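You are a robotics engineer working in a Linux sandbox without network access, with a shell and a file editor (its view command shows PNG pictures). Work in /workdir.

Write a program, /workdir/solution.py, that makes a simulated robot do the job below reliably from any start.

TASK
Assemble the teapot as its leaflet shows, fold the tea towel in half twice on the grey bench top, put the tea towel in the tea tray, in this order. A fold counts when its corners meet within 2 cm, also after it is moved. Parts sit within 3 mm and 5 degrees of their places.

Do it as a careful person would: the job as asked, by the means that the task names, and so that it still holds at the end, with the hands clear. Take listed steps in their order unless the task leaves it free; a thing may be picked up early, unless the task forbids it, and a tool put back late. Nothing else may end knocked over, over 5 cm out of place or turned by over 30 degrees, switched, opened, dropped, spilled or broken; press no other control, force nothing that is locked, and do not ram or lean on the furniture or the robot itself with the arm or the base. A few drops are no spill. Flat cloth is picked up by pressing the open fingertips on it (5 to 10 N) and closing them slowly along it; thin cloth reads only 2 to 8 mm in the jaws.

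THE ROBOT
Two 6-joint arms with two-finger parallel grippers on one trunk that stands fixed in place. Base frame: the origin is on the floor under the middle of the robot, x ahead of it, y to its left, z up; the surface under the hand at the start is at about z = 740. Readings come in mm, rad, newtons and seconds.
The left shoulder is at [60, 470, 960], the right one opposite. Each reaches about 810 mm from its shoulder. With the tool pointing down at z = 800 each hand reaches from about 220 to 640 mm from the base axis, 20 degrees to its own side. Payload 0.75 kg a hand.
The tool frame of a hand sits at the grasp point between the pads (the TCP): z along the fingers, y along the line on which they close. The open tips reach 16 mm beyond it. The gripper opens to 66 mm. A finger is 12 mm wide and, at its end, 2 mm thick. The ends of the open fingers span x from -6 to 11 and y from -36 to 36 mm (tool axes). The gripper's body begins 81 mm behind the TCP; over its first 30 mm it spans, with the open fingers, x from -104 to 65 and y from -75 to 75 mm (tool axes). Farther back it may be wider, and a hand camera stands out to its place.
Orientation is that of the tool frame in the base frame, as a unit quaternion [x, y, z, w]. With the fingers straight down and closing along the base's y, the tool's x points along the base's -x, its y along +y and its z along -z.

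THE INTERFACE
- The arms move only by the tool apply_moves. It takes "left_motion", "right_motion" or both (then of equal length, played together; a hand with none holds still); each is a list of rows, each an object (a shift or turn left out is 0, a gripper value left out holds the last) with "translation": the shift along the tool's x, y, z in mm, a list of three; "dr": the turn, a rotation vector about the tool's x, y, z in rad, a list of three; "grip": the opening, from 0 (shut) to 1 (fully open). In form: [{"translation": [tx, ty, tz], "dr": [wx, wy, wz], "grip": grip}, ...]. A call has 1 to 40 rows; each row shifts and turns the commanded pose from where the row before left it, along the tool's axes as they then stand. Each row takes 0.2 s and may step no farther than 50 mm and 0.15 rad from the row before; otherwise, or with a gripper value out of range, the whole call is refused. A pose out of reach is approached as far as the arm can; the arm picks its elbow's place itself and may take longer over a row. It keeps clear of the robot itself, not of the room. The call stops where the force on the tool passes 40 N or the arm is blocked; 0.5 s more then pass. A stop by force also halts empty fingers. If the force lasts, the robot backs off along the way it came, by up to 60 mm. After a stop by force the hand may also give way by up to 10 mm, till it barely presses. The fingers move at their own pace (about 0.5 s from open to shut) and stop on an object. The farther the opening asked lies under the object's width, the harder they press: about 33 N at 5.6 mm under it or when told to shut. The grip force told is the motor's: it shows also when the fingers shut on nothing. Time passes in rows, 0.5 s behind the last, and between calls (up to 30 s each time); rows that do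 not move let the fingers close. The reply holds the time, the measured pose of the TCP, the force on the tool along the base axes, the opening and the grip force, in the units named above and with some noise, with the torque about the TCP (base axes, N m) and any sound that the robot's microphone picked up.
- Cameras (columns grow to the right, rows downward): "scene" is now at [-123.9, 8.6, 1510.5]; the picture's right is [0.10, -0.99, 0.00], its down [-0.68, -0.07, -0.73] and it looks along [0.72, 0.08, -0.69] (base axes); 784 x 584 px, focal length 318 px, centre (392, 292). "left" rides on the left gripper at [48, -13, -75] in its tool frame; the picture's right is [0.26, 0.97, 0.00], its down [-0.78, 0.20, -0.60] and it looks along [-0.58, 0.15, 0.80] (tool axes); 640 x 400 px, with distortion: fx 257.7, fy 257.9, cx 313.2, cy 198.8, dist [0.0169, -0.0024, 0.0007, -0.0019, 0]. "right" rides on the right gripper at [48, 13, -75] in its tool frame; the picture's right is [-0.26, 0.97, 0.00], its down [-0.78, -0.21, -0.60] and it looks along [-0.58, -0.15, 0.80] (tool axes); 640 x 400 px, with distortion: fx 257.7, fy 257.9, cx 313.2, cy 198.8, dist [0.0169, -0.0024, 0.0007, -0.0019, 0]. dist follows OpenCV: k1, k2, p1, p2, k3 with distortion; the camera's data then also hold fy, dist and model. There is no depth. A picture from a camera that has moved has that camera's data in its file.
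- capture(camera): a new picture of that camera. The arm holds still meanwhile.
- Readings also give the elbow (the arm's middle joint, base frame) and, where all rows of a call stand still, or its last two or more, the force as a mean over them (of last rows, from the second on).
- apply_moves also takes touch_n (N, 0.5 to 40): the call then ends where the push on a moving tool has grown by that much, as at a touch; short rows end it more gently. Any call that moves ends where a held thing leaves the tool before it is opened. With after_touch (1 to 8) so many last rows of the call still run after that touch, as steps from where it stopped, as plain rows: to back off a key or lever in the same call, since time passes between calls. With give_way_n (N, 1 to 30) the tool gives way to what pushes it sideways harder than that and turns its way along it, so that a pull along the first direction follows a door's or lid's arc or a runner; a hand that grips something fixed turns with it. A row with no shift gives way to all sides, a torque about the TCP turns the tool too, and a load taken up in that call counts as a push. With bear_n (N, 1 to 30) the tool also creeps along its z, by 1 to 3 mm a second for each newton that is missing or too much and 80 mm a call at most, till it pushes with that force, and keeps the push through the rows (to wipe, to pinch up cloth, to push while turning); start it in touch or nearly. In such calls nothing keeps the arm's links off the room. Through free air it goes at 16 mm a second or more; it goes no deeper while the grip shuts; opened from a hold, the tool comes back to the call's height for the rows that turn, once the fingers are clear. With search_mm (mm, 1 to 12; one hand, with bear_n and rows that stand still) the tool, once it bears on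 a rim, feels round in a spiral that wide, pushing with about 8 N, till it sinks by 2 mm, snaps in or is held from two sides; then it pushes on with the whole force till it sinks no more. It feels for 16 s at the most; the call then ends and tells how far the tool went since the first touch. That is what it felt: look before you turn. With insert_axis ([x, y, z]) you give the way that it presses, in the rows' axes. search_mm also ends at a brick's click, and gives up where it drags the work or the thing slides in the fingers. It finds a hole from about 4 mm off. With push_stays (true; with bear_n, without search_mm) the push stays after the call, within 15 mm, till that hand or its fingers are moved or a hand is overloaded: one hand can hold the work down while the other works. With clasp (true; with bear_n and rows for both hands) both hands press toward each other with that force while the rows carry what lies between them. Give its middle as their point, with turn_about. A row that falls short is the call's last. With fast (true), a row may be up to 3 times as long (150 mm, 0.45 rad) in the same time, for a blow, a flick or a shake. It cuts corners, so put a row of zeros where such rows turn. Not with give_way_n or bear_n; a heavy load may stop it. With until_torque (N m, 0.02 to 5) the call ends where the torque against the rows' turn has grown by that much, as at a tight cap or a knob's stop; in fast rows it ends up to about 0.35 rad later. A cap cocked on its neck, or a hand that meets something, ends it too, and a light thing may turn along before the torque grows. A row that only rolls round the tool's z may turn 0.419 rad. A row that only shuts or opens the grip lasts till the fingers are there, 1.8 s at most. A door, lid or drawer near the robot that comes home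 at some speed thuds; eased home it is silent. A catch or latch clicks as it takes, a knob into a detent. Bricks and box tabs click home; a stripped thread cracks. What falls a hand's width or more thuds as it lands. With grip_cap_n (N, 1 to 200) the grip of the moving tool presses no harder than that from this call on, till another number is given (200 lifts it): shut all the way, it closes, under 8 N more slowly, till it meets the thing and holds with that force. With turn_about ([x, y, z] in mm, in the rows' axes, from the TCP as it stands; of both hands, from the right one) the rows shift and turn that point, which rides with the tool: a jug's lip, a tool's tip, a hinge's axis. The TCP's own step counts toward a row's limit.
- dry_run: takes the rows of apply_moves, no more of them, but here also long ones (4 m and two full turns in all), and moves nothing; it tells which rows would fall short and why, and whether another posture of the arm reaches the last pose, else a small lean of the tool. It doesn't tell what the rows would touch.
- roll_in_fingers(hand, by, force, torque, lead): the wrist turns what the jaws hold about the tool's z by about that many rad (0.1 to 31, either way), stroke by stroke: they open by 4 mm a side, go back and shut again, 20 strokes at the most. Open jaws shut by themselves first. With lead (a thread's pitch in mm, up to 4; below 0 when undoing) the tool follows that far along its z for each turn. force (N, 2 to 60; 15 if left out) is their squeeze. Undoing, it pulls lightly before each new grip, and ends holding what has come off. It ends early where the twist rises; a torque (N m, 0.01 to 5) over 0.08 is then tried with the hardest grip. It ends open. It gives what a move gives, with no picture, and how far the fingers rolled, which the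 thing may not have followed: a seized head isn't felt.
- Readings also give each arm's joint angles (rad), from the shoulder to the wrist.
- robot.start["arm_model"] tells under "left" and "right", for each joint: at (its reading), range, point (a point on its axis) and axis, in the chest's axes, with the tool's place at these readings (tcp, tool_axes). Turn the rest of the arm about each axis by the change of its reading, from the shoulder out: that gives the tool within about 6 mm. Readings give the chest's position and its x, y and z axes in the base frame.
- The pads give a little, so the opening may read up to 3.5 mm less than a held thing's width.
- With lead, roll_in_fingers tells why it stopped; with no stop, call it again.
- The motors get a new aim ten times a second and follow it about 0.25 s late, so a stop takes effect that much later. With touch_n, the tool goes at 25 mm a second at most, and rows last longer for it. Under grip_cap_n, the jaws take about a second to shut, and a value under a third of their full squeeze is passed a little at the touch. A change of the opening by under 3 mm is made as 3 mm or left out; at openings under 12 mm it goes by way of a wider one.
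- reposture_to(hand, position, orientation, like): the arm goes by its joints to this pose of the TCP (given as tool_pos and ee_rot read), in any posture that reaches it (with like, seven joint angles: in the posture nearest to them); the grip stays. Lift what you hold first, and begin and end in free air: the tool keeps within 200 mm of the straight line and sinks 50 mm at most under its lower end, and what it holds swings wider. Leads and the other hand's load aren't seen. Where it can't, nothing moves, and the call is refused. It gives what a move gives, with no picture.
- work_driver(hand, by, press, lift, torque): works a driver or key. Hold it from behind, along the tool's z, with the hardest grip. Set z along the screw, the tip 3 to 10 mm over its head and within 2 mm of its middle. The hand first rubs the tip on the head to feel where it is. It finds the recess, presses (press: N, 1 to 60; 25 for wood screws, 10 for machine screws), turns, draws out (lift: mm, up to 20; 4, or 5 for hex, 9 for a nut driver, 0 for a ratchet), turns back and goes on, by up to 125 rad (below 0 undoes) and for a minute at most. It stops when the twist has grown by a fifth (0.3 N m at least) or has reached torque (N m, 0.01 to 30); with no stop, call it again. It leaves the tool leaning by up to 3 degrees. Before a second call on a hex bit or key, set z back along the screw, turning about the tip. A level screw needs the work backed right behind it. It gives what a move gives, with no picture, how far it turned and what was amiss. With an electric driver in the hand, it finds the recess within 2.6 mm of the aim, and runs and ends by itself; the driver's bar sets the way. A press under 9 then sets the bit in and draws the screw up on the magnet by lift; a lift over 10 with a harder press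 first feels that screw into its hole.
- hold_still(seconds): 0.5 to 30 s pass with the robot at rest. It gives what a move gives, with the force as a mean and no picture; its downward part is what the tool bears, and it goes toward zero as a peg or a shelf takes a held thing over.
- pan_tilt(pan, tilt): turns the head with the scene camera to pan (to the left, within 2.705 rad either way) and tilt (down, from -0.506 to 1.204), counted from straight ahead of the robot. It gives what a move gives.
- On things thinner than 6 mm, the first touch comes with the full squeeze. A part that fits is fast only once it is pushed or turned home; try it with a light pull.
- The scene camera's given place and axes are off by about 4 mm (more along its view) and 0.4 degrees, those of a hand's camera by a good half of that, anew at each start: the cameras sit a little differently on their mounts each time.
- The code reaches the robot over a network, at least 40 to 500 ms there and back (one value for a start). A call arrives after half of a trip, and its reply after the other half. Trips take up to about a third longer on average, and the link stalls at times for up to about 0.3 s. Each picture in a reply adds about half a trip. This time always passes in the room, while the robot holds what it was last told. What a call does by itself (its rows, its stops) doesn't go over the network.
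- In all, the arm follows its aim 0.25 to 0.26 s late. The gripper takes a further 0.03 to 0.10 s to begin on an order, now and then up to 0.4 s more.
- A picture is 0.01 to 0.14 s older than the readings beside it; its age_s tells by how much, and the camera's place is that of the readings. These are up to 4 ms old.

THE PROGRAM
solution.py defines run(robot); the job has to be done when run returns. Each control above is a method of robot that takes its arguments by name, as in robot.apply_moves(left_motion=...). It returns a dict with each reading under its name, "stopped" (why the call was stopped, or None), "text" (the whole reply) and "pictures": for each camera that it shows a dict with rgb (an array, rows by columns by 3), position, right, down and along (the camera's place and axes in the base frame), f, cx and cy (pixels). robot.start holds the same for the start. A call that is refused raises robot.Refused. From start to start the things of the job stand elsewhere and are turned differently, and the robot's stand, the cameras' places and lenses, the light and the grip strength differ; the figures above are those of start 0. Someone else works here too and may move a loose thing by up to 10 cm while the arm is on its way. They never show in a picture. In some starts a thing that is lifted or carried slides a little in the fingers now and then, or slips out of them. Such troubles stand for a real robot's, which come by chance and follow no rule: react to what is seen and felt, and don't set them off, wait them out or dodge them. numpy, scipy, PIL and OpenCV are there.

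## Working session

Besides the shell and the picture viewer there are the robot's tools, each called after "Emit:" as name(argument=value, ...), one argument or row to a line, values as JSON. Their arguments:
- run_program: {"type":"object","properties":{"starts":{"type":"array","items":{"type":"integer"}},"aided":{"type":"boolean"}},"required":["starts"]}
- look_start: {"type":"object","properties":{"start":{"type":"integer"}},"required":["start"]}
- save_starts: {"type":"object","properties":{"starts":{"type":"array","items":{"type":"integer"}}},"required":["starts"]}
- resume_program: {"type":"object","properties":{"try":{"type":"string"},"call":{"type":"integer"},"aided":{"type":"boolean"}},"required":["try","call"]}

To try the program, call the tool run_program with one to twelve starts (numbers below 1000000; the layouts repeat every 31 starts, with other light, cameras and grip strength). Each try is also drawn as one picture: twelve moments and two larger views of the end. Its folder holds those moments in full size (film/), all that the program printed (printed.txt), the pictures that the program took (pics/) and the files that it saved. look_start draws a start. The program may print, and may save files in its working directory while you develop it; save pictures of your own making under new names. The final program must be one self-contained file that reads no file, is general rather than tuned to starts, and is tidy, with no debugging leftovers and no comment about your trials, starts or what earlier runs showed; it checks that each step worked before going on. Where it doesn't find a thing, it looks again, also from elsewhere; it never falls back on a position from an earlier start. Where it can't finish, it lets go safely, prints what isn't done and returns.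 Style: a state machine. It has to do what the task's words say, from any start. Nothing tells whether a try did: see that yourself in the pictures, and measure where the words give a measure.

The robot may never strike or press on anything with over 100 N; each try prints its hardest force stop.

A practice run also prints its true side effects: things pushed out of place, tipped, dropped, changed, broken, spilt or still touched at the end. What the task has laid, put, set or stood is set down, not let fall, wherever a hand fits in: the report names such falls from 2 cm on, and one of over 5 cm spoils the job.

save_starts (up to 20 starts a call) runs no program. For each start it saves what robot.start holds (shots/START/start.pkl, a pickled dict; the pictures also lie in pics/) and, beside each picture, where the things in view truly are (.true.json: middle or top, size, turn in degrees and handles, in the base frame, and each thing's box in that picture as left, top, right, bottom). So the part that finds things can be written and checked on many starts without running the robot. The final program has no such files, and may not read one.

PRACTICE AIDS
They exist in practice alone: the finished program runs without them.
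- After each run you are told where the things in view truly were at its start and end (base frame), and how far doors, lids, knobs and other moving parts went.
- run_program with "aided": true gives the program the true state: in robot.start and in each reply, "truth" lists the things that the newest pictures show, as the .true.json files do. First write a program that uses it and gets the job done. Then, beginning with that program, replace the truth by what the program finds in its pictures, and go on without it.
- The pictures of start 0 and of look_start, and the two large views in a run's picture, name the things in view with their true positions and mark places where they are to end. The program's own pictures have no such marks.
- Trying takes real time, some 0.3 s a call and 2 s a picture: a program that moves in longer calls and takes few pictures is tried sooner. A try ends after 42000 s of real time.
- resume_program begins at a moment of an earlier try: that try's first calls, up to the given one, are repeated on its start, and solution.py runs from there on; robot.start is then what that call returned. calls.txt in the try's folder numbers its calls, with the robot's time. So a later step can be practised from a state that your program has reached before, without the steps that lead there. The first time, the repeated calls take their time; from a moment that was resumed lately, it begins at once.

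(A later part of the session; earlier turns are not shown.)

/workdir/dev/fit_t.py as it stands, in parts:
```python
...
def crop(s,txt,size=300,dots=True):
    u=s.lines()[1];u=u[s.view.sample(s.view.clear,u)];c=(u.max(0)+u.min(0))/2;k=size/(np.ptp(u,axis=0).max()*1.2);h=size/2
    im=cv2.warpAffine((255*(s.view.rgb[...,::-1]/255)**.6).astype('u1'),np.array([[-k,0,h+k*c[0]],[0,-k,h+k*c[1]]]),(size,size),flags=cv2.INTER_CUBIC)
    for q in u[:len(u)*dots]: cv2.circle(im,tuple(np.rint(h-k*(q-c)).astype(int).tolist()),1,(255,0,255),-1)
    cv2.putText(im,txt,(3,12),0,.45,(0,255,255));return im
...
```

```bash
cd /workdir && wc -l src/*.py && cat src/85_folding.py
```

```text
    65 src/00_head.py
   254 src/10_arm.py
   133 src/20_view.py
   207 src/30_parts.py
    65 src/40_calib.py
   207 src/50_bench.py
    57 src/60_grasp.py
   112 src/70_worker.py
   367 src/75_assembly.py
    90 src/80_cloth.py
   170 src/82_handwork.py
   300 src/85_folding.py
   166 src/90_job.py
  2193 total
# ---------------------------------------------------------------- folding the towel

class FirstFold(Handwork):
    """Both hands pinch the middles of the short edges, lift the towel so that it hangs doubled, and lay it down."""

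    LIFT = 168

    def free_place(self, cloth):
        """Where the open towel should lie: where it is, unless it touches the tray or the teapot."""
        footprints = self.bench.footprints()[len(SIGHT_LINE):]
        if cloth.clearance(footprints) > 3:
            return cloth
        return max((cloth.shifted(by) for by in product(range(-20, 41, 10), range(-50, 51, 5))),
                   key=lambda place: min(place.clearance(footprints), 22) - length(place.middle - cloth.middle) / 10)

    def grasp(self, arm, cloth):
        """The hand's pose at its end of the towel, leaning or farther in where things stand close."""
        obstacles = self.bench.obstacles()
        leans = (-15, -25, -5, 5, 15) if arm is self.worker.left else (0, -10, 10, -20, 20)
        poses = (pressing(cloth.point(-arm.sign * (FLAT[0] / 2 - inside), 0),
                          tool_axes(cloth.angle + np.pi * (arm.sign < 0), lean * DEG))
                 for inside in (15, 22, 30) for lean in leans)
        gap, pose = first_ample(poses, lambda pose: leeway(arm, [pose, raised(pose, 70), raised(pose, self.LIFT)],
                                                           self.GAP, obstacles), 14)
        if gap < 4:
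            raise StepFailed(f"the {arm.side} hand has no room at the tea towel's edge")
        return pose

    def laying(self, cloth, grasps, strip):
        """Each hand's poses for laying down the strip: in the air, trailing its edges, at the crease and beyond it."""
        turn, back = rot_z(strip.angle - cloth.angle), np.clip(strip.middle[0] - 250, 100, 130)
        way = (-back, self.LIFT), (-back, 138), (-35, 110), (54, 8), (108, 6), (108, 56)
        return {arm: [(strip.point(0, ahead, height) + turn @ (point - cloth.middle), turn @ axes)
                      for ahead, height in way]
                for arm, (point, axes) in grasps.items()}

    def place(self, cloth, grasps):
        obstacles, footprints = self.bench.obstacles(), self.bench.footprints()
        strips = [Cloth(at_height((x, cloth.middle[1] + y), BENCH + CLOTH), angle * DEG, STRIP)
                  for x in range(330, 431, 20) for y in range(-120, 121, 10) for angle in range(-90, -54, 7)]
        strips.sort(key=lambda strip: abs(strip.middle[1]) / 50 + abs(strip.middle[0] - 390) / 20 - strip.angle * 20
                    - min(strip.clearance(footprints), 35))

        def measure(strip):
            return min(strip.clearance(footprints) + 4, *(leeway(arm, poses, 26, obstacles)
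                                                          for arm, poses in self.laying(cloth, grasps, strip).items()))

        gap, strip = first_ample(strips, measure, 16)
        dbg("strip place", gap, strip.middle, strip.angle / DEG, strip.clearance(footprints))  #DBG
        if gap < 4:
            raise StepFailed("there is no room to lay down the tea towel")
        return strip

    @staticmethod
    def middle_of_end(view, cloth, **options):
        """Halfway between the two corners that a hand's picture shows."""
        corners = [(-view.arm.sign, side) for side in (1, -1)]
        return np.mean([find_corner(view, cloth, *corner, **options).corner(*corner) for corner in corners], axis=0)

    def check_even(self, cloth):
        """See that the jaws have gathered as much of the one half as of the other."""
        for arm in self.worker.arms:
            middle = self.middle_of_end(self.worker.hand_view(arm), cloth._replace(size=(FLAT[0], 225)), least=0.3)
            dbg("even", (middle - tips_of(arm.pose)) @ cloth.across)  #DBG
            if abs((middle - tips_of(arm.pose)) @ cloth.across) > 8:
                raise StepFailed(f"the {arm.side} hand has not pinched the tea towel at its middle")

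    def run(self, cloth):
        worker, arms = self.worker, self.worker.arms
        worker.grip(arms, self.GAP, grip_cap_n=200)
        middles = []
        for arm in arms:
            corners = [cloth.corner(-arm.sign, side) for side in (1, -1)]
            middles.append(self.middle_of_end(self.look_at(arm, raised(self.grasp(arm, cloth), 120), corners), cloth))
        cloth = Cloth(np.mean(middles, axis=0), bearing(middles[1] - middles[0]), FLAT)
        grasps = {arm: self.grasp(arm, cloth) for arm in arms}
        strip = self.place(cloth, grasps)
        above, *landing, beyond, clear = in_step(self.laying(cloth, grasps, strip))
        worker.together({arm: raised(grasps[arm], 60) for arm in arms}, step=20)
        self.pinch(grasps)
        worker.together({arm: raised(grasps[arm], 30) for arm in arms}, step=10)
        dbg_snap(worker, "left right", "pinched")  #DBG
        self.check_even(cloth)
        worker.together({arm: raised(grasps[arm], self.LIFT) for arm in arms}, step=12)
        dbg_snap(worker, "left right", "hanging")  #DBG
        self.check_hold(arms)
        worker.together(above, step=15)
        worker.together(*landing, step=12)
        dbg_snap(worker, "left right", "laid")  #DBG
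        worker.stroke({arm: 10 * strip.across for arm in arms}, [10, 18, 26])
        worker.together(beyond, clear, step=8)
        return strip


class SecondFold(Handwork):
    """The left hand lifts the near end of the crease, the right one takes both layers under it by their faces,
    and together they draw the strip closer and lay this end on the far one."""

    GAP = 44
    BITE = 41, 36               # how far in from the corners the right jaws should close, along and across the strip
    SPAN = 80                   # the distance between the hands
    # The hands' way over, as holding() takes it: they turn back, look at the far end, and come down on it.
    WAY = (224, 210, -15), (159, 172, -2), (110, 118, -5), (64, 80, -10), (27, 48, -22), (7, 30, -35)

    def __init__(self, worker):
        super().__init__(worker)
        self.places = None      # where the strip should lie to be taken, and where the folded packet will lie
        self.bite = self.BITE   # as it was seen

    def lifting(self, strip):
        """The left hand's poses: across the crease, with the end lifted like a tent, and let down again."""
        spot = strip.corner(-1, 1) + 17 * strip.along - 4 * strip.across + UP
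        choices = ([pressing(spot, tool_axes(strip.angle, max(lean + 15, 10) * DEG)),
                    tips_at(spot - 38 * strip.across + 72 * UP, tool_axes(strip.angle, lean * DEG, slant * DEG)),
                    tips_at(spot - 10 * strip.across + 33 * UP, tool_axes(strip.angle, lean * DEG, (slant - 10) * DEG))]
                   for lean, slant in ((-15, 30), (-10, 31), (-5, 33), (0, 36), (5, 40)))
        return self.easiest(self.worker.left, choices)

    def scooping(self, strip):
        """The right hand's poses: over the corners, then with its lower finger sliding under the lifted end."""
        def poses(lean):
            axes = tool_axes(strip.angle + np.pi / 2, lean * DEG, 40 * DEG)
            spot = strip.corner(-1, -1) - self.GAP / 2 * axes[:, 1]
            return [tips_at(spot + rot_z(strip.angle) @ point, axes)
                    for point in ((-22, -8, 48), (-36, 36, 45), (-33, 36, 13), (-27, 36, 3.5), (13, 34, 3))]

        return self.easiest(self.worker.right, map(poses, (20, 25, 30)))

    def holding(self, packet, behind, height, slant):
        """Both hands' poses with the held corners so far behind and above those that they are to meet."""
        left, right = self.worker.arms
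        spot = packet.corner(1, -1) + rot_z(packet.angle) @ [15 - self.bite[0] - behind, self.bite[1] + 4, height]
        lefts = ([tips_at(spot + self.SPAN * packet.across + 8 * UP, tool_axes(packet.angle, lean * DEG, tilt * DEG))]
                 for tilt in (48, 41) for lean in range(-5, 31, 5))
        # The more the right hand leans, the lower the corners hang from it.
        rights = ([tips_at(spot + more / 2 * UP, tool_axes(packet.angle + np.pi / 2, (20 + more) * DEG, slant * DEG))]
                  for more in (0, 5, 10, 15))
        return {left: self.easiest(left, lefts)[0], right: self.easiest(right, rights)[0]}

    def room_at(self, places):
        """The least room that the cloth and the hands have while the fold is made there."""
        (left, right), (strip, packet) = self.worker.arms, places
        obstacles, footprints = self.bench.obstacles(), self.bench.footprints()
        way = [self.holding(packet, *point) for point in self.WAY]
        lefts = [*self.lifting(strip.shifted((0, -12))), *(poses[left] for poses in way), withdrawn(way[-1][left], 40)]
        way.append(self.holding(packet, -35, 30, -35))
        rights = self.scooping(strip.shifted((0, 15))) + [poses[right] for poses in way]
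        return min(leeway(left, lefts, self.GAP, obstacles) - 8, leeway(right, rights, self.GAP, obstacles),
                   *(cloth.clearance(footprints) + 8 for cloth in places))

    def possible_places(self):
        """Places for the strip and the packet that touch nothing, the handiest first."""
        footprints, pairs = self.bench.footprints(), []
        for angle, x, y, near in product(range(-55, 11, 5), (370, 390, 410), range(-100, 121, 10), (350, 330)):
            packet = Cloth(at_height((x, y), BENCH + CLOTH), angle * DEG, PACKET)
            strip = packet._replace(size=STRIP)
            strip = strip.shifted(strip.along * (near - strip.corner(-1, -1)[0]) / strip.along[0])
            free = min(strip.clearance(footprints), packet.clearance(footprints), 30)
            if free > 5:
                pairs.append((abs(angle + 33) / 5 + abs(y) / 20 + abs(x - 400) / 20 - near / 5 - free, strip, packet))
        return [pair[1:] for pair in sorted(pairs, key=lambda pair: pair[0])]

    def place(self):
        """Where the strip should lie. A place once chosen is kept for as long as it leaves room."""
        if self.places is None or self.room_at(self.places) < 7:
            gap, self.places = first_ample(self.possible_places(), self.room_at, 13)
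            strip, packet = self.places; footprints = self.bench.footprints(); dbg("fold place", gap, strip.middle, packet.middle, strip.angle / DEG, strip.clearance(footprints), packet.clearance(footprints))  #DBG
            if gap < 4:
                raise StepFailed("there is no room for the second fold")
        return self.places[0]

    def take(self, strip):
        worker, (left, right) = self.worker, self.worker.arms
        if min(arm.inverse(pose)[2] for arm, poses in ((left, self.lifting(strip)), (right, self.scooping(strip)))
               for pose in poses) < 20 * DEG:
            raise StepFailed("the end of the tea towel is out of reach")
        worker.grip(worker.arms, self.GAP, grip_cap_n=200)
        view = self.look_at(left, raised(self.lifting(strip)[0], 70), [strip.corner(-1, 1)])
        strip = find_corner(view, strip, -1, 1, height=7)
        grasp, tent, lowered = self.lifting(strip)
        worker.move(left, raised(grasp, 35), step=15)
        self.pinch({left: grasp})
        worker.move(left, raised(grasp, 8), tent, step=8)
        for aside in (0, 6, 11):
            worker.settle(left, raised(tent, aside / 2), tolerance=3, step=8)
            self.check_hold([left])
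            way = self.scooping(strip.shifted(aside * strip.across))
            worker.travel(right, way[0])
            dbg_snap(worker, "right", "tent")  #DBG
            view = worker.hand_view(right)
            worker.move(right, *way[1:], step=5)
            self.bite = self.BITE
            with suppress(StepFailed):
                corner = find_corner(view, strip, -1, -1, height=4, least=0.5).corner(-1, -1)
                self.bite = (tips_of(right.pose) - corner) @ rot_z(strip.angle)
            dbg("bite", self.bite)  #DBG
            dbg_snap(worker, "right", "under")  #DBG
            worker.move(left, lowered, step=8)
            self.shut([right], 8, drift=0.5)
            dbg_snap(worker, "left right", "scooped")  #DBG
            if right.opening > TWO_LAYERS:
                return
            worker.stroke({right: -self.GAP / 2 * right.pose[1][:, 1]}, [15, 30, self.GAP])
            worker.move(right, way[2], way[1], step=8)
        raise StepFailed("the right hand does not get both layers")

    def aim_at_far_end(self, packet):
        """The packet in line with the far corner, as the right hand's camera shows it on the way over."""
        origin = packet.corner(1, -1) - 254 * packet.along
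        for behind, height, aside in ((159, 172, 0), (125, 135, 15), (125, 135, 35)):
            guess = packet.shifted(-aside * packet.across)
            self.worker.together(self.holding(guess, behind, height, -2), step=10)
            dbg_snap(self.worker, "right", "near")  #DBG
            with suppress(StepFailed):
                view = self.worker.hand_view(self.worker.right)
                corner = find_corner(view, guess, 1, -1, 45, least=0.7).corner(1, -1)
                packet = packet._replace(angle=bearing(corner - origin))
                dbg("more", length(corner - origin) - 250)  #DBG
                return packet.shifted(corner - packet.corner(1, -1))
        return packet

    def lay(self):
        worker, (left, right), packet = self.worker, self.worker.arms, self.places[1]
        lifted = {arm: raised(arm.pose, 25) for arm in worker.arms}
        worker.together(lifted, self.holding(packet, *self.WAY[0]), step=13)
        dbg_snap(worker, "scene left right", "top")  #DBG
        self.check_hold(worker.arms)
        packet = self.aim_at_far_end(packet)
        worker.together(*(self.holding(packet, *point) for point in self.WAY[2:]), step=9)
        dbg_snap(worker, "left right", "down")  #DBG
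        worker.stroke({left: 10 * left.pose[1][:, 1] + 6 * UP}, [7, 13, 19, 25])
        worker.move(left, withdrawn(left.pose, 40), step=6)
        dbg_snap(worker, "left right", "low")  #DBG
        worker.grip([right], 8)
        worker.move(right, self.holding(packet, -8, 23, -35)[right], step=4, opening=25)
        dbg_snap(worker, "right", "open")  #DBG
        worker.move(right, self.holding(packet, -35, 23, -33)[right], step=6)
        dbg_snap(worker, "right", "free")  #DBG
        worker.together({left: raised(left.pose, 50), right: (right.pose[0] + [-25, -45, 40], right.pose[1])})
        return packet


class Tow(Handwork):
    """The right hand pinches the packet's closed corner, where all layers join, and draws it over the tray's rim."""

    GAP = 36    # Only the corner's tip is taken: a deeper bite would draw the top layer along.
    DIAGONAL = np.arctan2(PACKET[1], -PACKET[0])
    # The hand's way, which swings the trailing packet round: along and across the tray, height and heading.
    WAY = ((60, -30, 30, 85), (68, 90, 30, 92), (38, 120, 30, 105),
           (-15, 114, 28, 127), (-56, 88, 22, 144), (-83, 60, 8, 153))

    @property
    def berth(self):
        """The packet as it lies in the tray, with the closed corner at the far right."""
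        tray = self.bench.tray
        return Cloth(at_height(tray.mean(0), TRAY_FLOOR + CLOTH), bearing(tray[0] - tray[1]), PACKET)

    def is_home(self, packet):
        dbg("home", [inset(self.bench.tray, packet.corner(*corner)) for corner in SQUARE[:, :2]])  #DBG
        return min(inset(self.bench.tray, packet.corner(*corner)) for corner in SQUARE[:, :2]) > 10

    def holding(self, point, heading):
        """The hand's pose with its jaws at a point and closing along the heading."""
        arm, obstacles = self.worker.right, self.bench.obstacles()
        poses = (pressing(point, tool_axes(heading + np.pi / 2, lean * DEG, -5 * DEG)) for lean in (0, 10, -10, 20, 30))
        return first_ample(poses, lambda pose: leeway(arm, [raised(pose, 45)], self.GAP, obstacles), 20)

    def place(self):
        """Where the packet should lie beside the tray, with the closed corner pointing at it."""
        berth, footprints = self.berth, self.bench.footprints()
        packet = Cloth(at_height(berth.middle, BENCH + CLOTH), berth.angle + 80 * DEG - self.DIAGONAL, PACKET)
        places = (packet.shifted(berth.point(along, -aside) - packet.corner(-1, 1))
                  for aside in (140, 160, 190) for along in range(50, -80, -10))
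        return first_ample(places, lambda place: place.clearance(footprints), 15)[1]

    def run(self, packet):
        worker, arm, berth = self.worker, self.worker.right, self.berth
        heading = packet.angle + self.DIAGONAL
        worker.grip([arm], self.GAP, grip_cap_n=200)
        gap, above = self.holding(packet.corner(-1, 1) + 70 * UP, heading)
        if gap < 4:
            raise StepFailed("the right hand cannot take the folded tea towel")
        packet = find_corner(self.look_at(arm, above, [packet.corner(-1, 1)]), packet, -1, 1, height=8)
        spot = packet.corner(-1, 1) - (self.GAP / 2 - 5) * direction(heading) + UP
        grasp = self.holding(spot, heading)[1]
        worker.move(arm, raised(grasp, 40), step=15)
        self.pinch({arm: grasp}, drift=0.6)
        dbg_snap(worker, "right", "pinched")  #DBG
        worker.shift(arm, 34 * UP, step=10)
        dbg_snap(worker, "right", "lifted")  #DBG
        poses = [self.holding(berth.point(*point), berth.angle + turn * DEG)[1] for *point, turn in self.WAY]
        worker.move(arm, *poses[:2], step=10)
        dbg_snap(worker, "scene right", "towing")  #DBG
        self.check_hold([arm])
        worker.move(arm, *poses[2:], step=10)
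        dbg_snap(worker, "right", "towed")  #DBG
        worker.stroke({arm: -10 * arm.pose[1][:, 1]}, arm.opening + np.array([7, 14, 21]))
        worker.shift(arm, 60 * UP, step=8)
        dbg_snap(worker, "right", "loose")  #DBG
        return berth
```

View /workdir/runs/080_start1001/film.png

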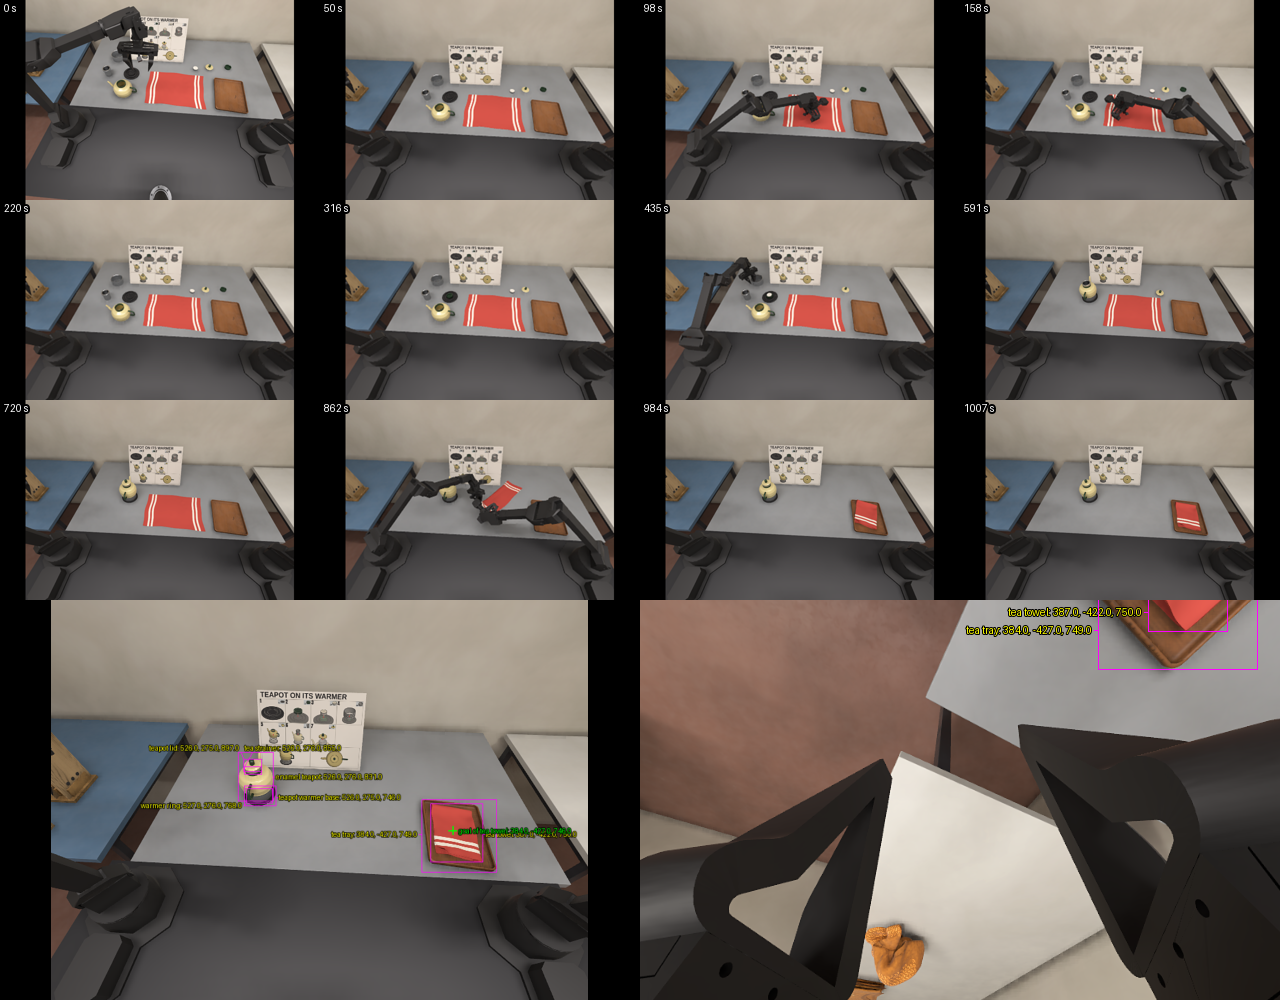

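```bash
cd /workdir && cat src/80_cloth.py src/82_handwork.py src/90_job.py
```

```text
# ---------------------------------------------------------------- seeing the towel

FLAT, STRIP, PACKET = (402.0, 282.0), (402.0, 134.0), (196.0, 136.0)


class Cloth(namedtuple("Cloth", "middle angle size ridge splay", defaults=[0.0, 0.0])):
    """The towel as a rectangle. ridge: how much of its length is rucked up; splay: how far its layers fan out.

    Seen along its angle, the first crease is its left side and the second its near end.
    """

    @property
    def along(self):
        return direction(self.angle)

    @property
    def across(self):
        return direction(self.angle + np.pi / 2)

    def point(self, along, across, height=0.0):
        return self.middle + along * self.along + across * self.across + height * UP

    def corner(self, along, across):
        return self.point(along * self.size[0] / 2, across * self.size[1] / 2)

    def shifted(self, by):
        return self._replace(middle=self.middle + at_height(by, 0))

    def is_near(self, other, distance, angle):
        return (length(self.middle - other.middle) < distance and abs(wrap(self.angle - other.angle)) < angle
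                and self.ridge < 6)

    def clearance(self, points):
        """The distance to the nearest of the points; below zero where one lies under the cloth."""
        beyond = abs((points - self.middle) @ rot_z(self.angle))[:, :2] - np.array(self.size) / 2
        return (length(np.maximum(beyond, 0)) + np.minimum(beyond.max(1), 0)).min()


def redness(view, points):
    """How much the towel's red shows at a grid of points, from -1 to 1, and 0 where they are hidden."""
    shade = view.colour_at(points) @ [0, 1, -1]
    return (np.clip(shade / 0.25 - 1, -1, 1) * view.shows(points)).astype(np.float32)


def towel_outline(view, height):
    """Points round the largest patch of the towel's colour, taken to lie at this height."""
    grid = np.mgrid[200:900:2, -680:680:2, height:height + 0.5][..., 0].transpose(1, 2, 0)
    red = cv2.morphologyEx((redness(view, grid) > 0.2).astype(np.uint8), cv2.MORPH_OPEN, np.ones((3, 3)))
    outlines = cv2.findContours(cv2.morphologyEx(red, cv2.MORPH_CLOSE, np.ones((27, 27))), cv2.RETR_EXTERNAL,
                                cv2.CHAIN_APPROX_NONE)[0]
    if not outlines:
        raise StepFailed("the tea towel is not to be seen")
    columns, rows = max(outlines, key=cv2.contourArea)[:, 0].T
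    return grid[rows, columns]


def find_towel(view, bench, angle):
    """The towel in the shape that its outline has, facing the nearer way to this angle."""
    floor = TRAY_FLOOR if inset(bench.tray, towel_outline(view, BENCH + 4).mean(0)) > 25 else BENCH
    points = towel_outline(view, floor + 4)[:, :2].astype(np.float32)
    middle, sides, turn = cv2.minAreaRect(points)
    turn = (turn + 90 * (sides[0] < sides[1])) * DEG
    filled = cv2.contourArea(points) / (np.prod(sides) + 1)
    dbg("SEE", np.array(middle), turn / DEG, np.array(sides), filled)  #DBG
    for size in (FLAT, STRIP, PACKET):
        cloth = Cloth(at_height(middle, floor + CLOTH), angle + wrap(turn - angle, np.pi), size)
        excess = np.sort(sides)[::-1] - size
        if size == FLAT and points[:, 0].min() < SIGHT_LINE[0, 0]:
            hidden = np.clip(6 - excess[1], 0, 60)
            cloth, excess = cloth.shifted(-hidden / 2 * cloth.across), excess + [0, hidden]
        if size == STRIP:
            cloth = cloth._replace(ridge=np.clip(3 - excess[0], 0, 60))
        if filled > 0.7 and excess.min() + cloth.ridge > -25 and excess.max() < 60:
            return cloth._replace(splay=min(sides) - FLAT[1] / 2)
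    raise StepFailed("the tea towel does not lie smooth")


def find_corner(view, cloth, along, across, reach=30, height=1.0, least=0.55):
    """The cloth moved so that this corner of it lies where the picture shows it."""
    deep, wide, margin = 20, 45, 12
    wedge = np.pad(np.ones((deep, wide), np.float32), (margin, 0), constant_values=-1)
    steps = np.mgrid[-reach - margin:reach + deep, -reach - margin:reach + wide].transpose(1, 2, 0) + 0.5
    inward = np.array([-along * cloth.along, -across * cloth.across])
    red = redness(view, cloth.corner(along, across) + height * UP + steps @ inward)
    _, merit, _, spot = cv2.minMaxLoc(cv2.matchTemplate(red, wedge, cv2.TM_CCORR) / wedge.size)
    best = cloth.shifted((np.array(spot[::-1]) - reach) @ inward)
    dbg_corner(merit, best, cloth, along, across)  #DBG
    if merit < least:
        raise StepFailed("a corner of the tea towel is not where it was")
    return best
# ---------------------------------------------------------------- handling the towel

TWO_LAYERS = 2.0    # Jaws shut on two layers of the towel read more than this.


def holds_cloth(arm):
    return 0.8 < arm.opening < 16


def pressing(point, axes):
    """The pose with the fingertips' lower corners at a point."""
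    return tips_at(point + 6 * abs(axes[2, 0]) * UP, axes)


def leeway(arm, poses, opening, obstacles):
    """The least room round the hand in these poses; below zero if one is out of reach."""
    if not all(map(arm.reaches, poses)):
        return -100.0
    return min(room(arm, pose, opening, obstacles) for pose in poses)


def first_ample(options, measure, ample):
    """The first option that measures this much, or else the best of them."""
    best = -np.inf, None
    for option in options:
        value = measure(option)
        if value > best[0]:
            best = value, option
        if value >= ample:
            break
    return best


def glide(cloth, goal, footprints):
    """The places that the cloth passes on its way to the goal, bowed so as to keep clear of things."""
    shift, turn = goal.middle - cloth.middle, wrap(goal.angle - cloth.angle)
    shares = np.linspace(0, 1, int(max(length(shift) / 25, abs(turn) / 0.15)) + 2)

    def way(bow):
        return [Cloth(cloth.middle + shift * t + bow * 4 * t * (1 - t), cloth.angle + turn * t, cloth.size)
                for t in shares]

    return way(max(np.mgrid[-100:101:20, -100:101:20, 0:1].reshape(3, -1).T, key=lambda bow: sum(
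        min(place.clearance(footprints), 20) for place in way(bow)) - length(bow) / 10))


class Handwork:
    """Pressing, sliding and pinching cloth."""

    GAP, SPREAD = 48, 56    # the jaws' opening before a pinch, and while sliding

    def __init__(self, worker):
        self.worker, self.bench = worker, worker.bench

    def easiest(self, arm, choices):
        """The first of these sets of poses that leaves the elbow well bent and the hand free, or else the best."""
        obstacles = self.bench.obstacles()
        return first_ample(choices, lambda poses: min(
            min(arm.inverse(pose)[2] / DEG - 38, room(arm, pose, self.GAP, obstacles) - 16) for pose in poses), 0)[1]

    def look_at(self, arm, pose, points):
        """A picture from near this pose, taken where the fingers do not hide the points."""
        view, obstacles = self.worker.hand_view(arm), self.bench.obstacles()
        points = np.concatenate([point + SQUARE * [size, size, 0] for point in points for size in (10, 30)])
        ahead = unit(at_height(-pose[1][:, 0], 0))

        def shown(pose):
            share = view.shows(view.tool[0] + (points - pose[0]) @ pose[1] @ view.tool[1].T).mean()
            return share + min(leeway(arm, [pose], arm.opening, obstacles) / 15 - 1, 0)

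        poses = ((pose[0] + far * ahead + high * UP, pose[1]) for high in (0, 40) for far in (0, 25, 50, 75, -25))
        self.worker.travel(arm, first_ample(poses, shown, 1)[1])
        return self.worker.hand_view(arm)

    def press(self, poses):
        self.worker.together({arm: raised(pose, 15) for arm, pose in poses.items()}, step=12)
        self.worker.together({arm: raised(pose, 1.5) for arm, pose in poses.items()}, step=3)
        self.worker.press(list(poses), 7)
        dbg("pressed", [(a.pose[0] - p[0], a.force) for a, p in poses.items()])  #DBG

    def shut(self, arms, steps, drift=0.0):
        """Close the jaws slowly on the cloth. drift: how much of their travel the hand follows sideways."""
        gap = max(arm.opening for arm in arms)
        shifts = {arm: drift * gap * arm.pose[1][:, 1] for arm in arms}
        with suppress(StepFailed):      # Cloth that buckles between the jaws stops the call as a lost thing would.
            self.worker.stroke(shifts, np.linspace(gap, 0, steps + 1)[1:])
        self.worker.grip(arms, 0, grip_cap_n=200)
        dbg("shut", [a.opening for a in arms], dbg_true("towel"))  #DBG

    @staticmethod
    def check_hold(arms):
        if not all(map(holds_cloth, arms)):
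            raise StepFailed("the tea towel is not in the fingers")

    def pinch(self, poses, drift=0.0):
        self.press(poses)
        self.shut(list(poses), int(max(arm.opening for arm in poses) / 3.2), drift)
        self.check_hold(poses)

    def let_go(self):
        """Lower any cloth that the hands hold as far as there is room, open them and lift them clear."""
        worker, obstacles = self.worker, self.bench.obstacles()
        arms = [arm for arm in worker.arms if not arm.parked]
        if any(map(holds_cloth, arms)):
            drops = np.arange(0, min(tips_of(arm.pose)[2] for arm in arms) - BENCH - 20, 10)
            drop = max(takewhile(lambda drop: all(leeway(arm, [raised(arm.pose, -drop)], self.GAP, obstacles) > 12
                                                  for arm in arms), drops), default=0)
            worker.together({arm: raised(arm.pose, -drop) for arm in arms}, step=12)
        if arms:
            worker.grip(arms, 20, 32, 44)
            worker.together({arm: raised(arm.pose, 60) for arm in arms}, step=12)

    def strokes_of(self, arm, places, spots):
        """The ways in which a hand can press on a spot of the cloth and go along with it, longest first."""
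        obstacles, halfway = self.bench.obstacles(), places[len(places) // 2]

        def poses(spot, turn):
            lean = 0
            for place in places:
                heading = bearing(halfway.point(*spot) - arm.shoulder) + turn * DEG + place.angle - halfway.angle
                for lean in range(lean, 46, 5):
                    pose = pressing(place.point(*spot), tool_axes(heading, lean * DEG))
                    if arm.reaches(raised(pose, 50)) and leeway(arm, [pose], self.SPREAD, obstacles) > 15:
                        yield pose
                        break
                else:
                    return

        turns = sorted(range(-105, 106, 15), key=abs)
        return sorted((list(poses(spot, turn)) for spot in spots for turn in turns), key=len, reverse=True)

    def strokes(self, cloth, goal):
        """Each hand's poses for sliding the cloth. One hand pulls it; the strip takes both, which keep it taut."""
        left, right = self.worker.arms
        places = glide(cloth, goal, self.bench.footprints())

        def apart(pair):
            return room(left, pair[0], self.SPREAD, hand_points(pair[1], self.SPREAD)) > 15

        if cloth.size == STRIP:
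            spreads = np.linspace(0, 3 + cloth.ridge / 2, len(places))
            near, far = ([place.shifted(sign * spread * place.along) for place, spread in zip(places, spreads)]
                         for sign in (-1, 1))
            pairs = product(self.strokes_of(left, near, [(-150, 0), (-120, 0)])[:20],
                            self.strokes_of(right, far, [(110, 0), (110, -32), (85, -32), (60, -32)])[:12])
            both = first_ample((list(takewhile(apart, zip(*pair))) for pair in pairs), len, len(places))[1]
            strokes = dict(zip((left, right), zip(*both)))
        else:
            lead = np.sign((goal.middle - cloth.middle) @ cloth.along)
            spots = [(spot * lead, 0) for spot in ((130, 90, 50) if cloth.size == FLAT else (0, 30, -30))]
            options = [(arm, self.strokes_of(arm, places, spots)[0]) for arm in (right, left)]
            strokes = dict([max(options, key=lambda option: len(option[1]))])
        dbg("slide", [(a.side, len(p)) for a, p in strokes.items()], len(places), goal.middle, goal.angle / DEG, min([p.clearance(self.bench.footprints()) for p in places[1:]]))  #DBG
        if not strokes or min(map(len, strokes.values())) < 2:
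            raise StepFailed("no hand can slide the tea towel")
        return strokes, places[min(map(len, strokes.values())) - 1]

    def slide(self, cloth, goal):
        """Push the cloth toward the goal under the fingertips, as far as one stroke goes; returns where that is."""
        worker = self.worker
        strokes, reached = self.strokes(cloth, goal)
        worker.grip(list(strokes), self.SPREAD)
        for arm, poses in strokes.items():
            worker.travel(arm, raised(poses[0], 45))
        self.press({arm: poses[0] for arm, poses in strokes.items()})
        worker.together(*in_step({arm: [raised(pose, arm.pose[0][2] - poses[0][0][2] - 2) for pose in poses[1:]]
                                  for arm, poses in strokes.items()}), step=10)
        dbg("slid", [(a.force, a.pose[0] - p[-1][0]) for a, p in strokes.items()])  #DBG
        worker.together({arm: raised(arm.pose, 50) for arm in strokes}, step=12)
        return reached
# ---------------------------------------------------------------- the job

class Job:
    """The state machine. Each state does one step, checks it and returns the next state."""

    STEPS = "assemble the teapot", "fold the tea towel", "fold it again", "put it in the tea tray"
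    TRIES = 8           # so many failures without progress end the job
    PATIENCE = 60       # and so do so many states

    def __init__(self, robot):
        self.worker = worker = Worker(robot)
        self.assembly = Assembly(worker)
        self.first_fold, self.second_fold, self.tow = FirstFold(worker), SecondFold(worker), Tow(worker)
        self.towel = self.goal = None
        self.to_do = list(self.STEPS)
        self.failures = self.slides = self.idle = 0
        self.on_failure = self.survey

    def run(self):
        state = self.survey
        while state:
            dbg("STATE", state.__name__); dbg_job(self, state)  #DBG
            self.idle += 1
            if self.idle > self.PATIENCE:
                state = self.give_up
            try:
                state = state()
            except Exception as failure:    # A refused call or a fit that breaks down is a failed step too.
                print(f"{state.__name__}: {failure}")
                dbg("FAILED", failure, "" if isinstance(failure, StepFailed) else __import__("traceback").format_exc())  #DBG
                state = None if state == self.give_up else self.again(self.on_failure)
        print("Not done: " + "; ".join(self.to_do) if self.to_do else "All done.")

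    def again(self, state):
        """The state for another try, as long as tries are left."""
        self.failures += 1
        return state if self.failures < self.TRIES else self.give_up

    def note_progress(self):
        self.failures = self.slides = self.idle = 0

    def reached(self, steps_left):
        """Note that the job has got this far."""
        if steps_left < len(self.to_do):
            del self.to_do[:len(self.to_do) - steps_left]
            self.note_progress()

    def overview(self):
        return self.worker.overview(max(self.failures - 1, 0))

    def survey(self):
        self.worker.survey(self.failures % 3)
        self.note_progress()
        self.on_failure = self.look_for_parts
        return self.go_to_part

    def look_for_parts(self):
        assembly = self.assembly
        if assembly.holding():
            assembly.put_back()
        elif assembly.over_seat():
            assembly.release(assembly.seat)
            return self.check_part
        assembly.hold = None
        assembly.look_around(self.overview())
        return self.go_to_part

    def go_to_part(self):
        self.assembly.plan()
        if not self.assembly.approach():
            return self.again(self.go_to_part)
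        return self.next_part if self.assembly.check_seat() else self.pick_part

    def pick_part(self):
        self.assembly.pick()
        return self.seat_part if self.assembly.goal is None else self.hand_over

    def hand_over(self):
        self.assembly.set_down()
        return self.go_to_part

    def seat_part(self):
        for radius in (1.5, 3.0):
            self.assembly.carry()
            if self.assembly.insert(radius):
                return self.check_part
        raise StepFailed(f"the {self.assembly.part.name} does not go into its seat")

    def check_part(self):
        self.assembly.find_part(14)
        return self.next_part if self.assembly.check_seat() else self.again(self.go_to_part)

    def next_part(self):
        self.note_progress()
        if len(self.assembly.built) < len(PARTS):
            return self.go_to_part
        self.reached(3)
        self.on_failure = self.let_go_of_towel
        return self.look_at_towel

    def look_at_towel(self):
        """See what shape the towel is in and where it lies, and choose the step that follows from that."""
        scene = self.overview()
        dbg_snap(self.worker, "scene", "see")  #DBG
        with suppress(StepFailed):
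            self.assembly.find_stack(scene)
        self.towel = towel = find_towel(scene, self.worker.bench, self.towel.angle if self.towel else -np.pi / 2)
        if towel.size == FLAT:
            self.goal, near, step = self.first_fold.free_place(towel), 8, self.fold_once
        elif towel.size == STRIP:
            self.reached(2)
            self.goal, near, step = self.second_fold.place(), 18, self.take_end
        elif towel.middle[2] < TRAY_FLOOR:
            self.reached(1)
            self.goal, near, step = self.tow.place(), 25, self.put_in_tray
        elif not self.tow.is_home(towel):
            self.goal, near, step = self.tow.berth, 0, self.give_up
        else:
            self.reached(0)
            return self.check_result
        return step if towel.is_near(self.goal, near, near / 2 * DEG) or self.slides >= 4 else self.slide_towel

    def slide_towel(self):
        self.slides += 1
        self.towel = self.tow.slide(self.towel, self.goal)
        return self.look_at_towel

    def fold_once(self):
        self.towel = self.first_fold.run(self.towel)
        return self.look_at_towel

    def take_end(self):
        self.second_fold.take(self.towel)
        return self.fold_again

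    def fold_again(self):
        self.towel = self.second_fold.lay()
        return self.look_at_towel

    def put_in_tray(self):
        self.towel = self.tow.run(self.towel)
        return self.look_at_towel

    def check_result(self):
        """See that the folds have come through the move, and that the teapot still stands complete."""
        flaws = ["fold the tea towel so that its corners meet"] if self.towel.splay > 20 else []
        self.to_do, self.on_failure = [self.STEPS[0], *flaws], self.check_result
        self.assembly.check_complete(self.overview())
        self.to_do = flaws

    def let_go_of_towel(self):
        self.slides = 0
        self.tow.let_go()
        return self.look_at_towel

    def give_up(self):
        if self.assembly.holding():
            self.assembly.put_back()
        if self.towel:
            self.tow.let_go()
        self.worker.park(*self.worker.arms)


def run(robot):
    return dbg_run(robot)  #DBG
    Job(robot).run()
```

```bash
cd /workdir && cat dev/mont.py && python - <<'E'
from PIL import Image
d='runs/080_start1001/pics/'
ims=[]
for n,box in (('492_scene',(300,240,520,400)),('505_scene',(400,240,620,400)),('525_scene',(480,250,700,410)),('535_scene',(480,250,700,410))):
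    im=Image.open(d+n+'.png').convert('RGB').crop(box).resize((660,480),Image.LANCZOS); ims.append(im)
o=Image.new('RGB',(1320,960))
for i,im in enumerate(ims): o.paste(im,((i%2)*660,(i//2)*480))
o.save('dev/t1.png')
ims=[Image.open(d+n+'.png').convert('RGB') for n in ('474_right','482_right','507_right','509_right')]
o=Image.new('RGB',(1280,800))
for i,im in enumerate(ims): o.paste(im,((i%2)*640,(i//2)*400))
o.save('dev/t2.png')
E
tail -70 runs/080_start1001/calls.txt | cut -c1-150
```

```text
import sys,cv2,numpy as np,os
# usage: mont.py out cols scale rot files...
out,cols,sc,rot=sys.argv[1],int(sys.argv[2]),float(sys.argv[3]),int(sys.argv[4])
ims=[]
for f in sys.argv[5:]:
    im=cv2.imread(f)
    if rot and 'scene' not in f: im=im[::-1,::-1].copy()
    if im.shape[1]==784: im=im[100:500,72:712].copy()
    im=cv2.resize(im,(int(640*sc),int(400*sc)),interpolation=cv2.INTER_CUBIC if sc>1 else cv2.INTER_AREA)
    cv2.putText(im,os.path.basename(f)[:-4],(5,15),0,0.5,(0,255,255),1)
    ims.append(im)
while len(ims)%cols: ims.append(ims[0]*0)
cv2.imwrite(out,np.vstack([np.hstack(ims[i:i+cols]) for i in range(0,len(ims),cols)]))
421 834.6 s apply_moves
422 838.3 s apply_moves
423 839.3 s apply_moves
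424 843.9 s apply_moves
425 845.3 s apply_moves
426 846.8 s apply_moves
427 852.2 s apply_moves
428 852.3 s capture
429 859.4 s apply_moves
430 861.9 s apply_moves
431 864.5 s apply_moves
432 865.5 s apply_moves
433 870.7 s apply_moves
434 873.5 s apply_moves
435 873.6 s capture
436 880.6 s apply_moves
437 882.4 s apply_moves
438 885.0 s apply_moves
439 886.2 s apply_moves
440 888.3 s apply_moves
441 890.5 s apply_moves
442 892.3 s apply_moves
443 898.5 s apply_moves
444 899.6 s pan_tilt
445 899.7 s capture
446 902.3 s apply_moves
447 908.0 s apply_moves
448 909.8 s apply_moves
449 912.0 s apply_moves
450 913.2 s apply_moves
451 914.5 s apply_moves
452 915.7 s apply_moves
453 924.3 s apply_moves
454 928.3 s apply_moves
455 930.5 s apply_moves
456 938.0 s apply_moves
457 939.1 s pan_tilt
458 939.2 s capture
459 941.2 s apply_moves
460 941.3 s capture
461 945.4 s apply_moves
462 945.5 s capture
463 947.4 s apply_moves
464 949.2 s apply_moves
465 951.4 s apply_moves
466 952.6 s apply_moves
467 953.8 s apply_moves
468 955.1 s apply_moves
469 958.3 s apply_moves
470 959.3 s apply_moves
471 961.3 s apply_moves
472 967.7 s apply_moves
473 973.1 s apply_moves
474 974.8 s apply_moves
475 977.6 s apply_moves
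476 983.0 s apply_moves
477 984.1 s pan_tilt
478 984.2 s capture
479 986.3 s apply_moves
480 990.2 s apply_moves
481 992.0 s apply_moves
482 994.2 s apply_moves
483 995.4 s apply_moves
484 997.4 s apply_moves
485 999.6 s apply_moves
486 1003.7 s apply_moves
487 1004.8 s pan_tilt
488 1004.9 s capture
489 1006.8 s pan_tilt
490 1006.9 s capture
```

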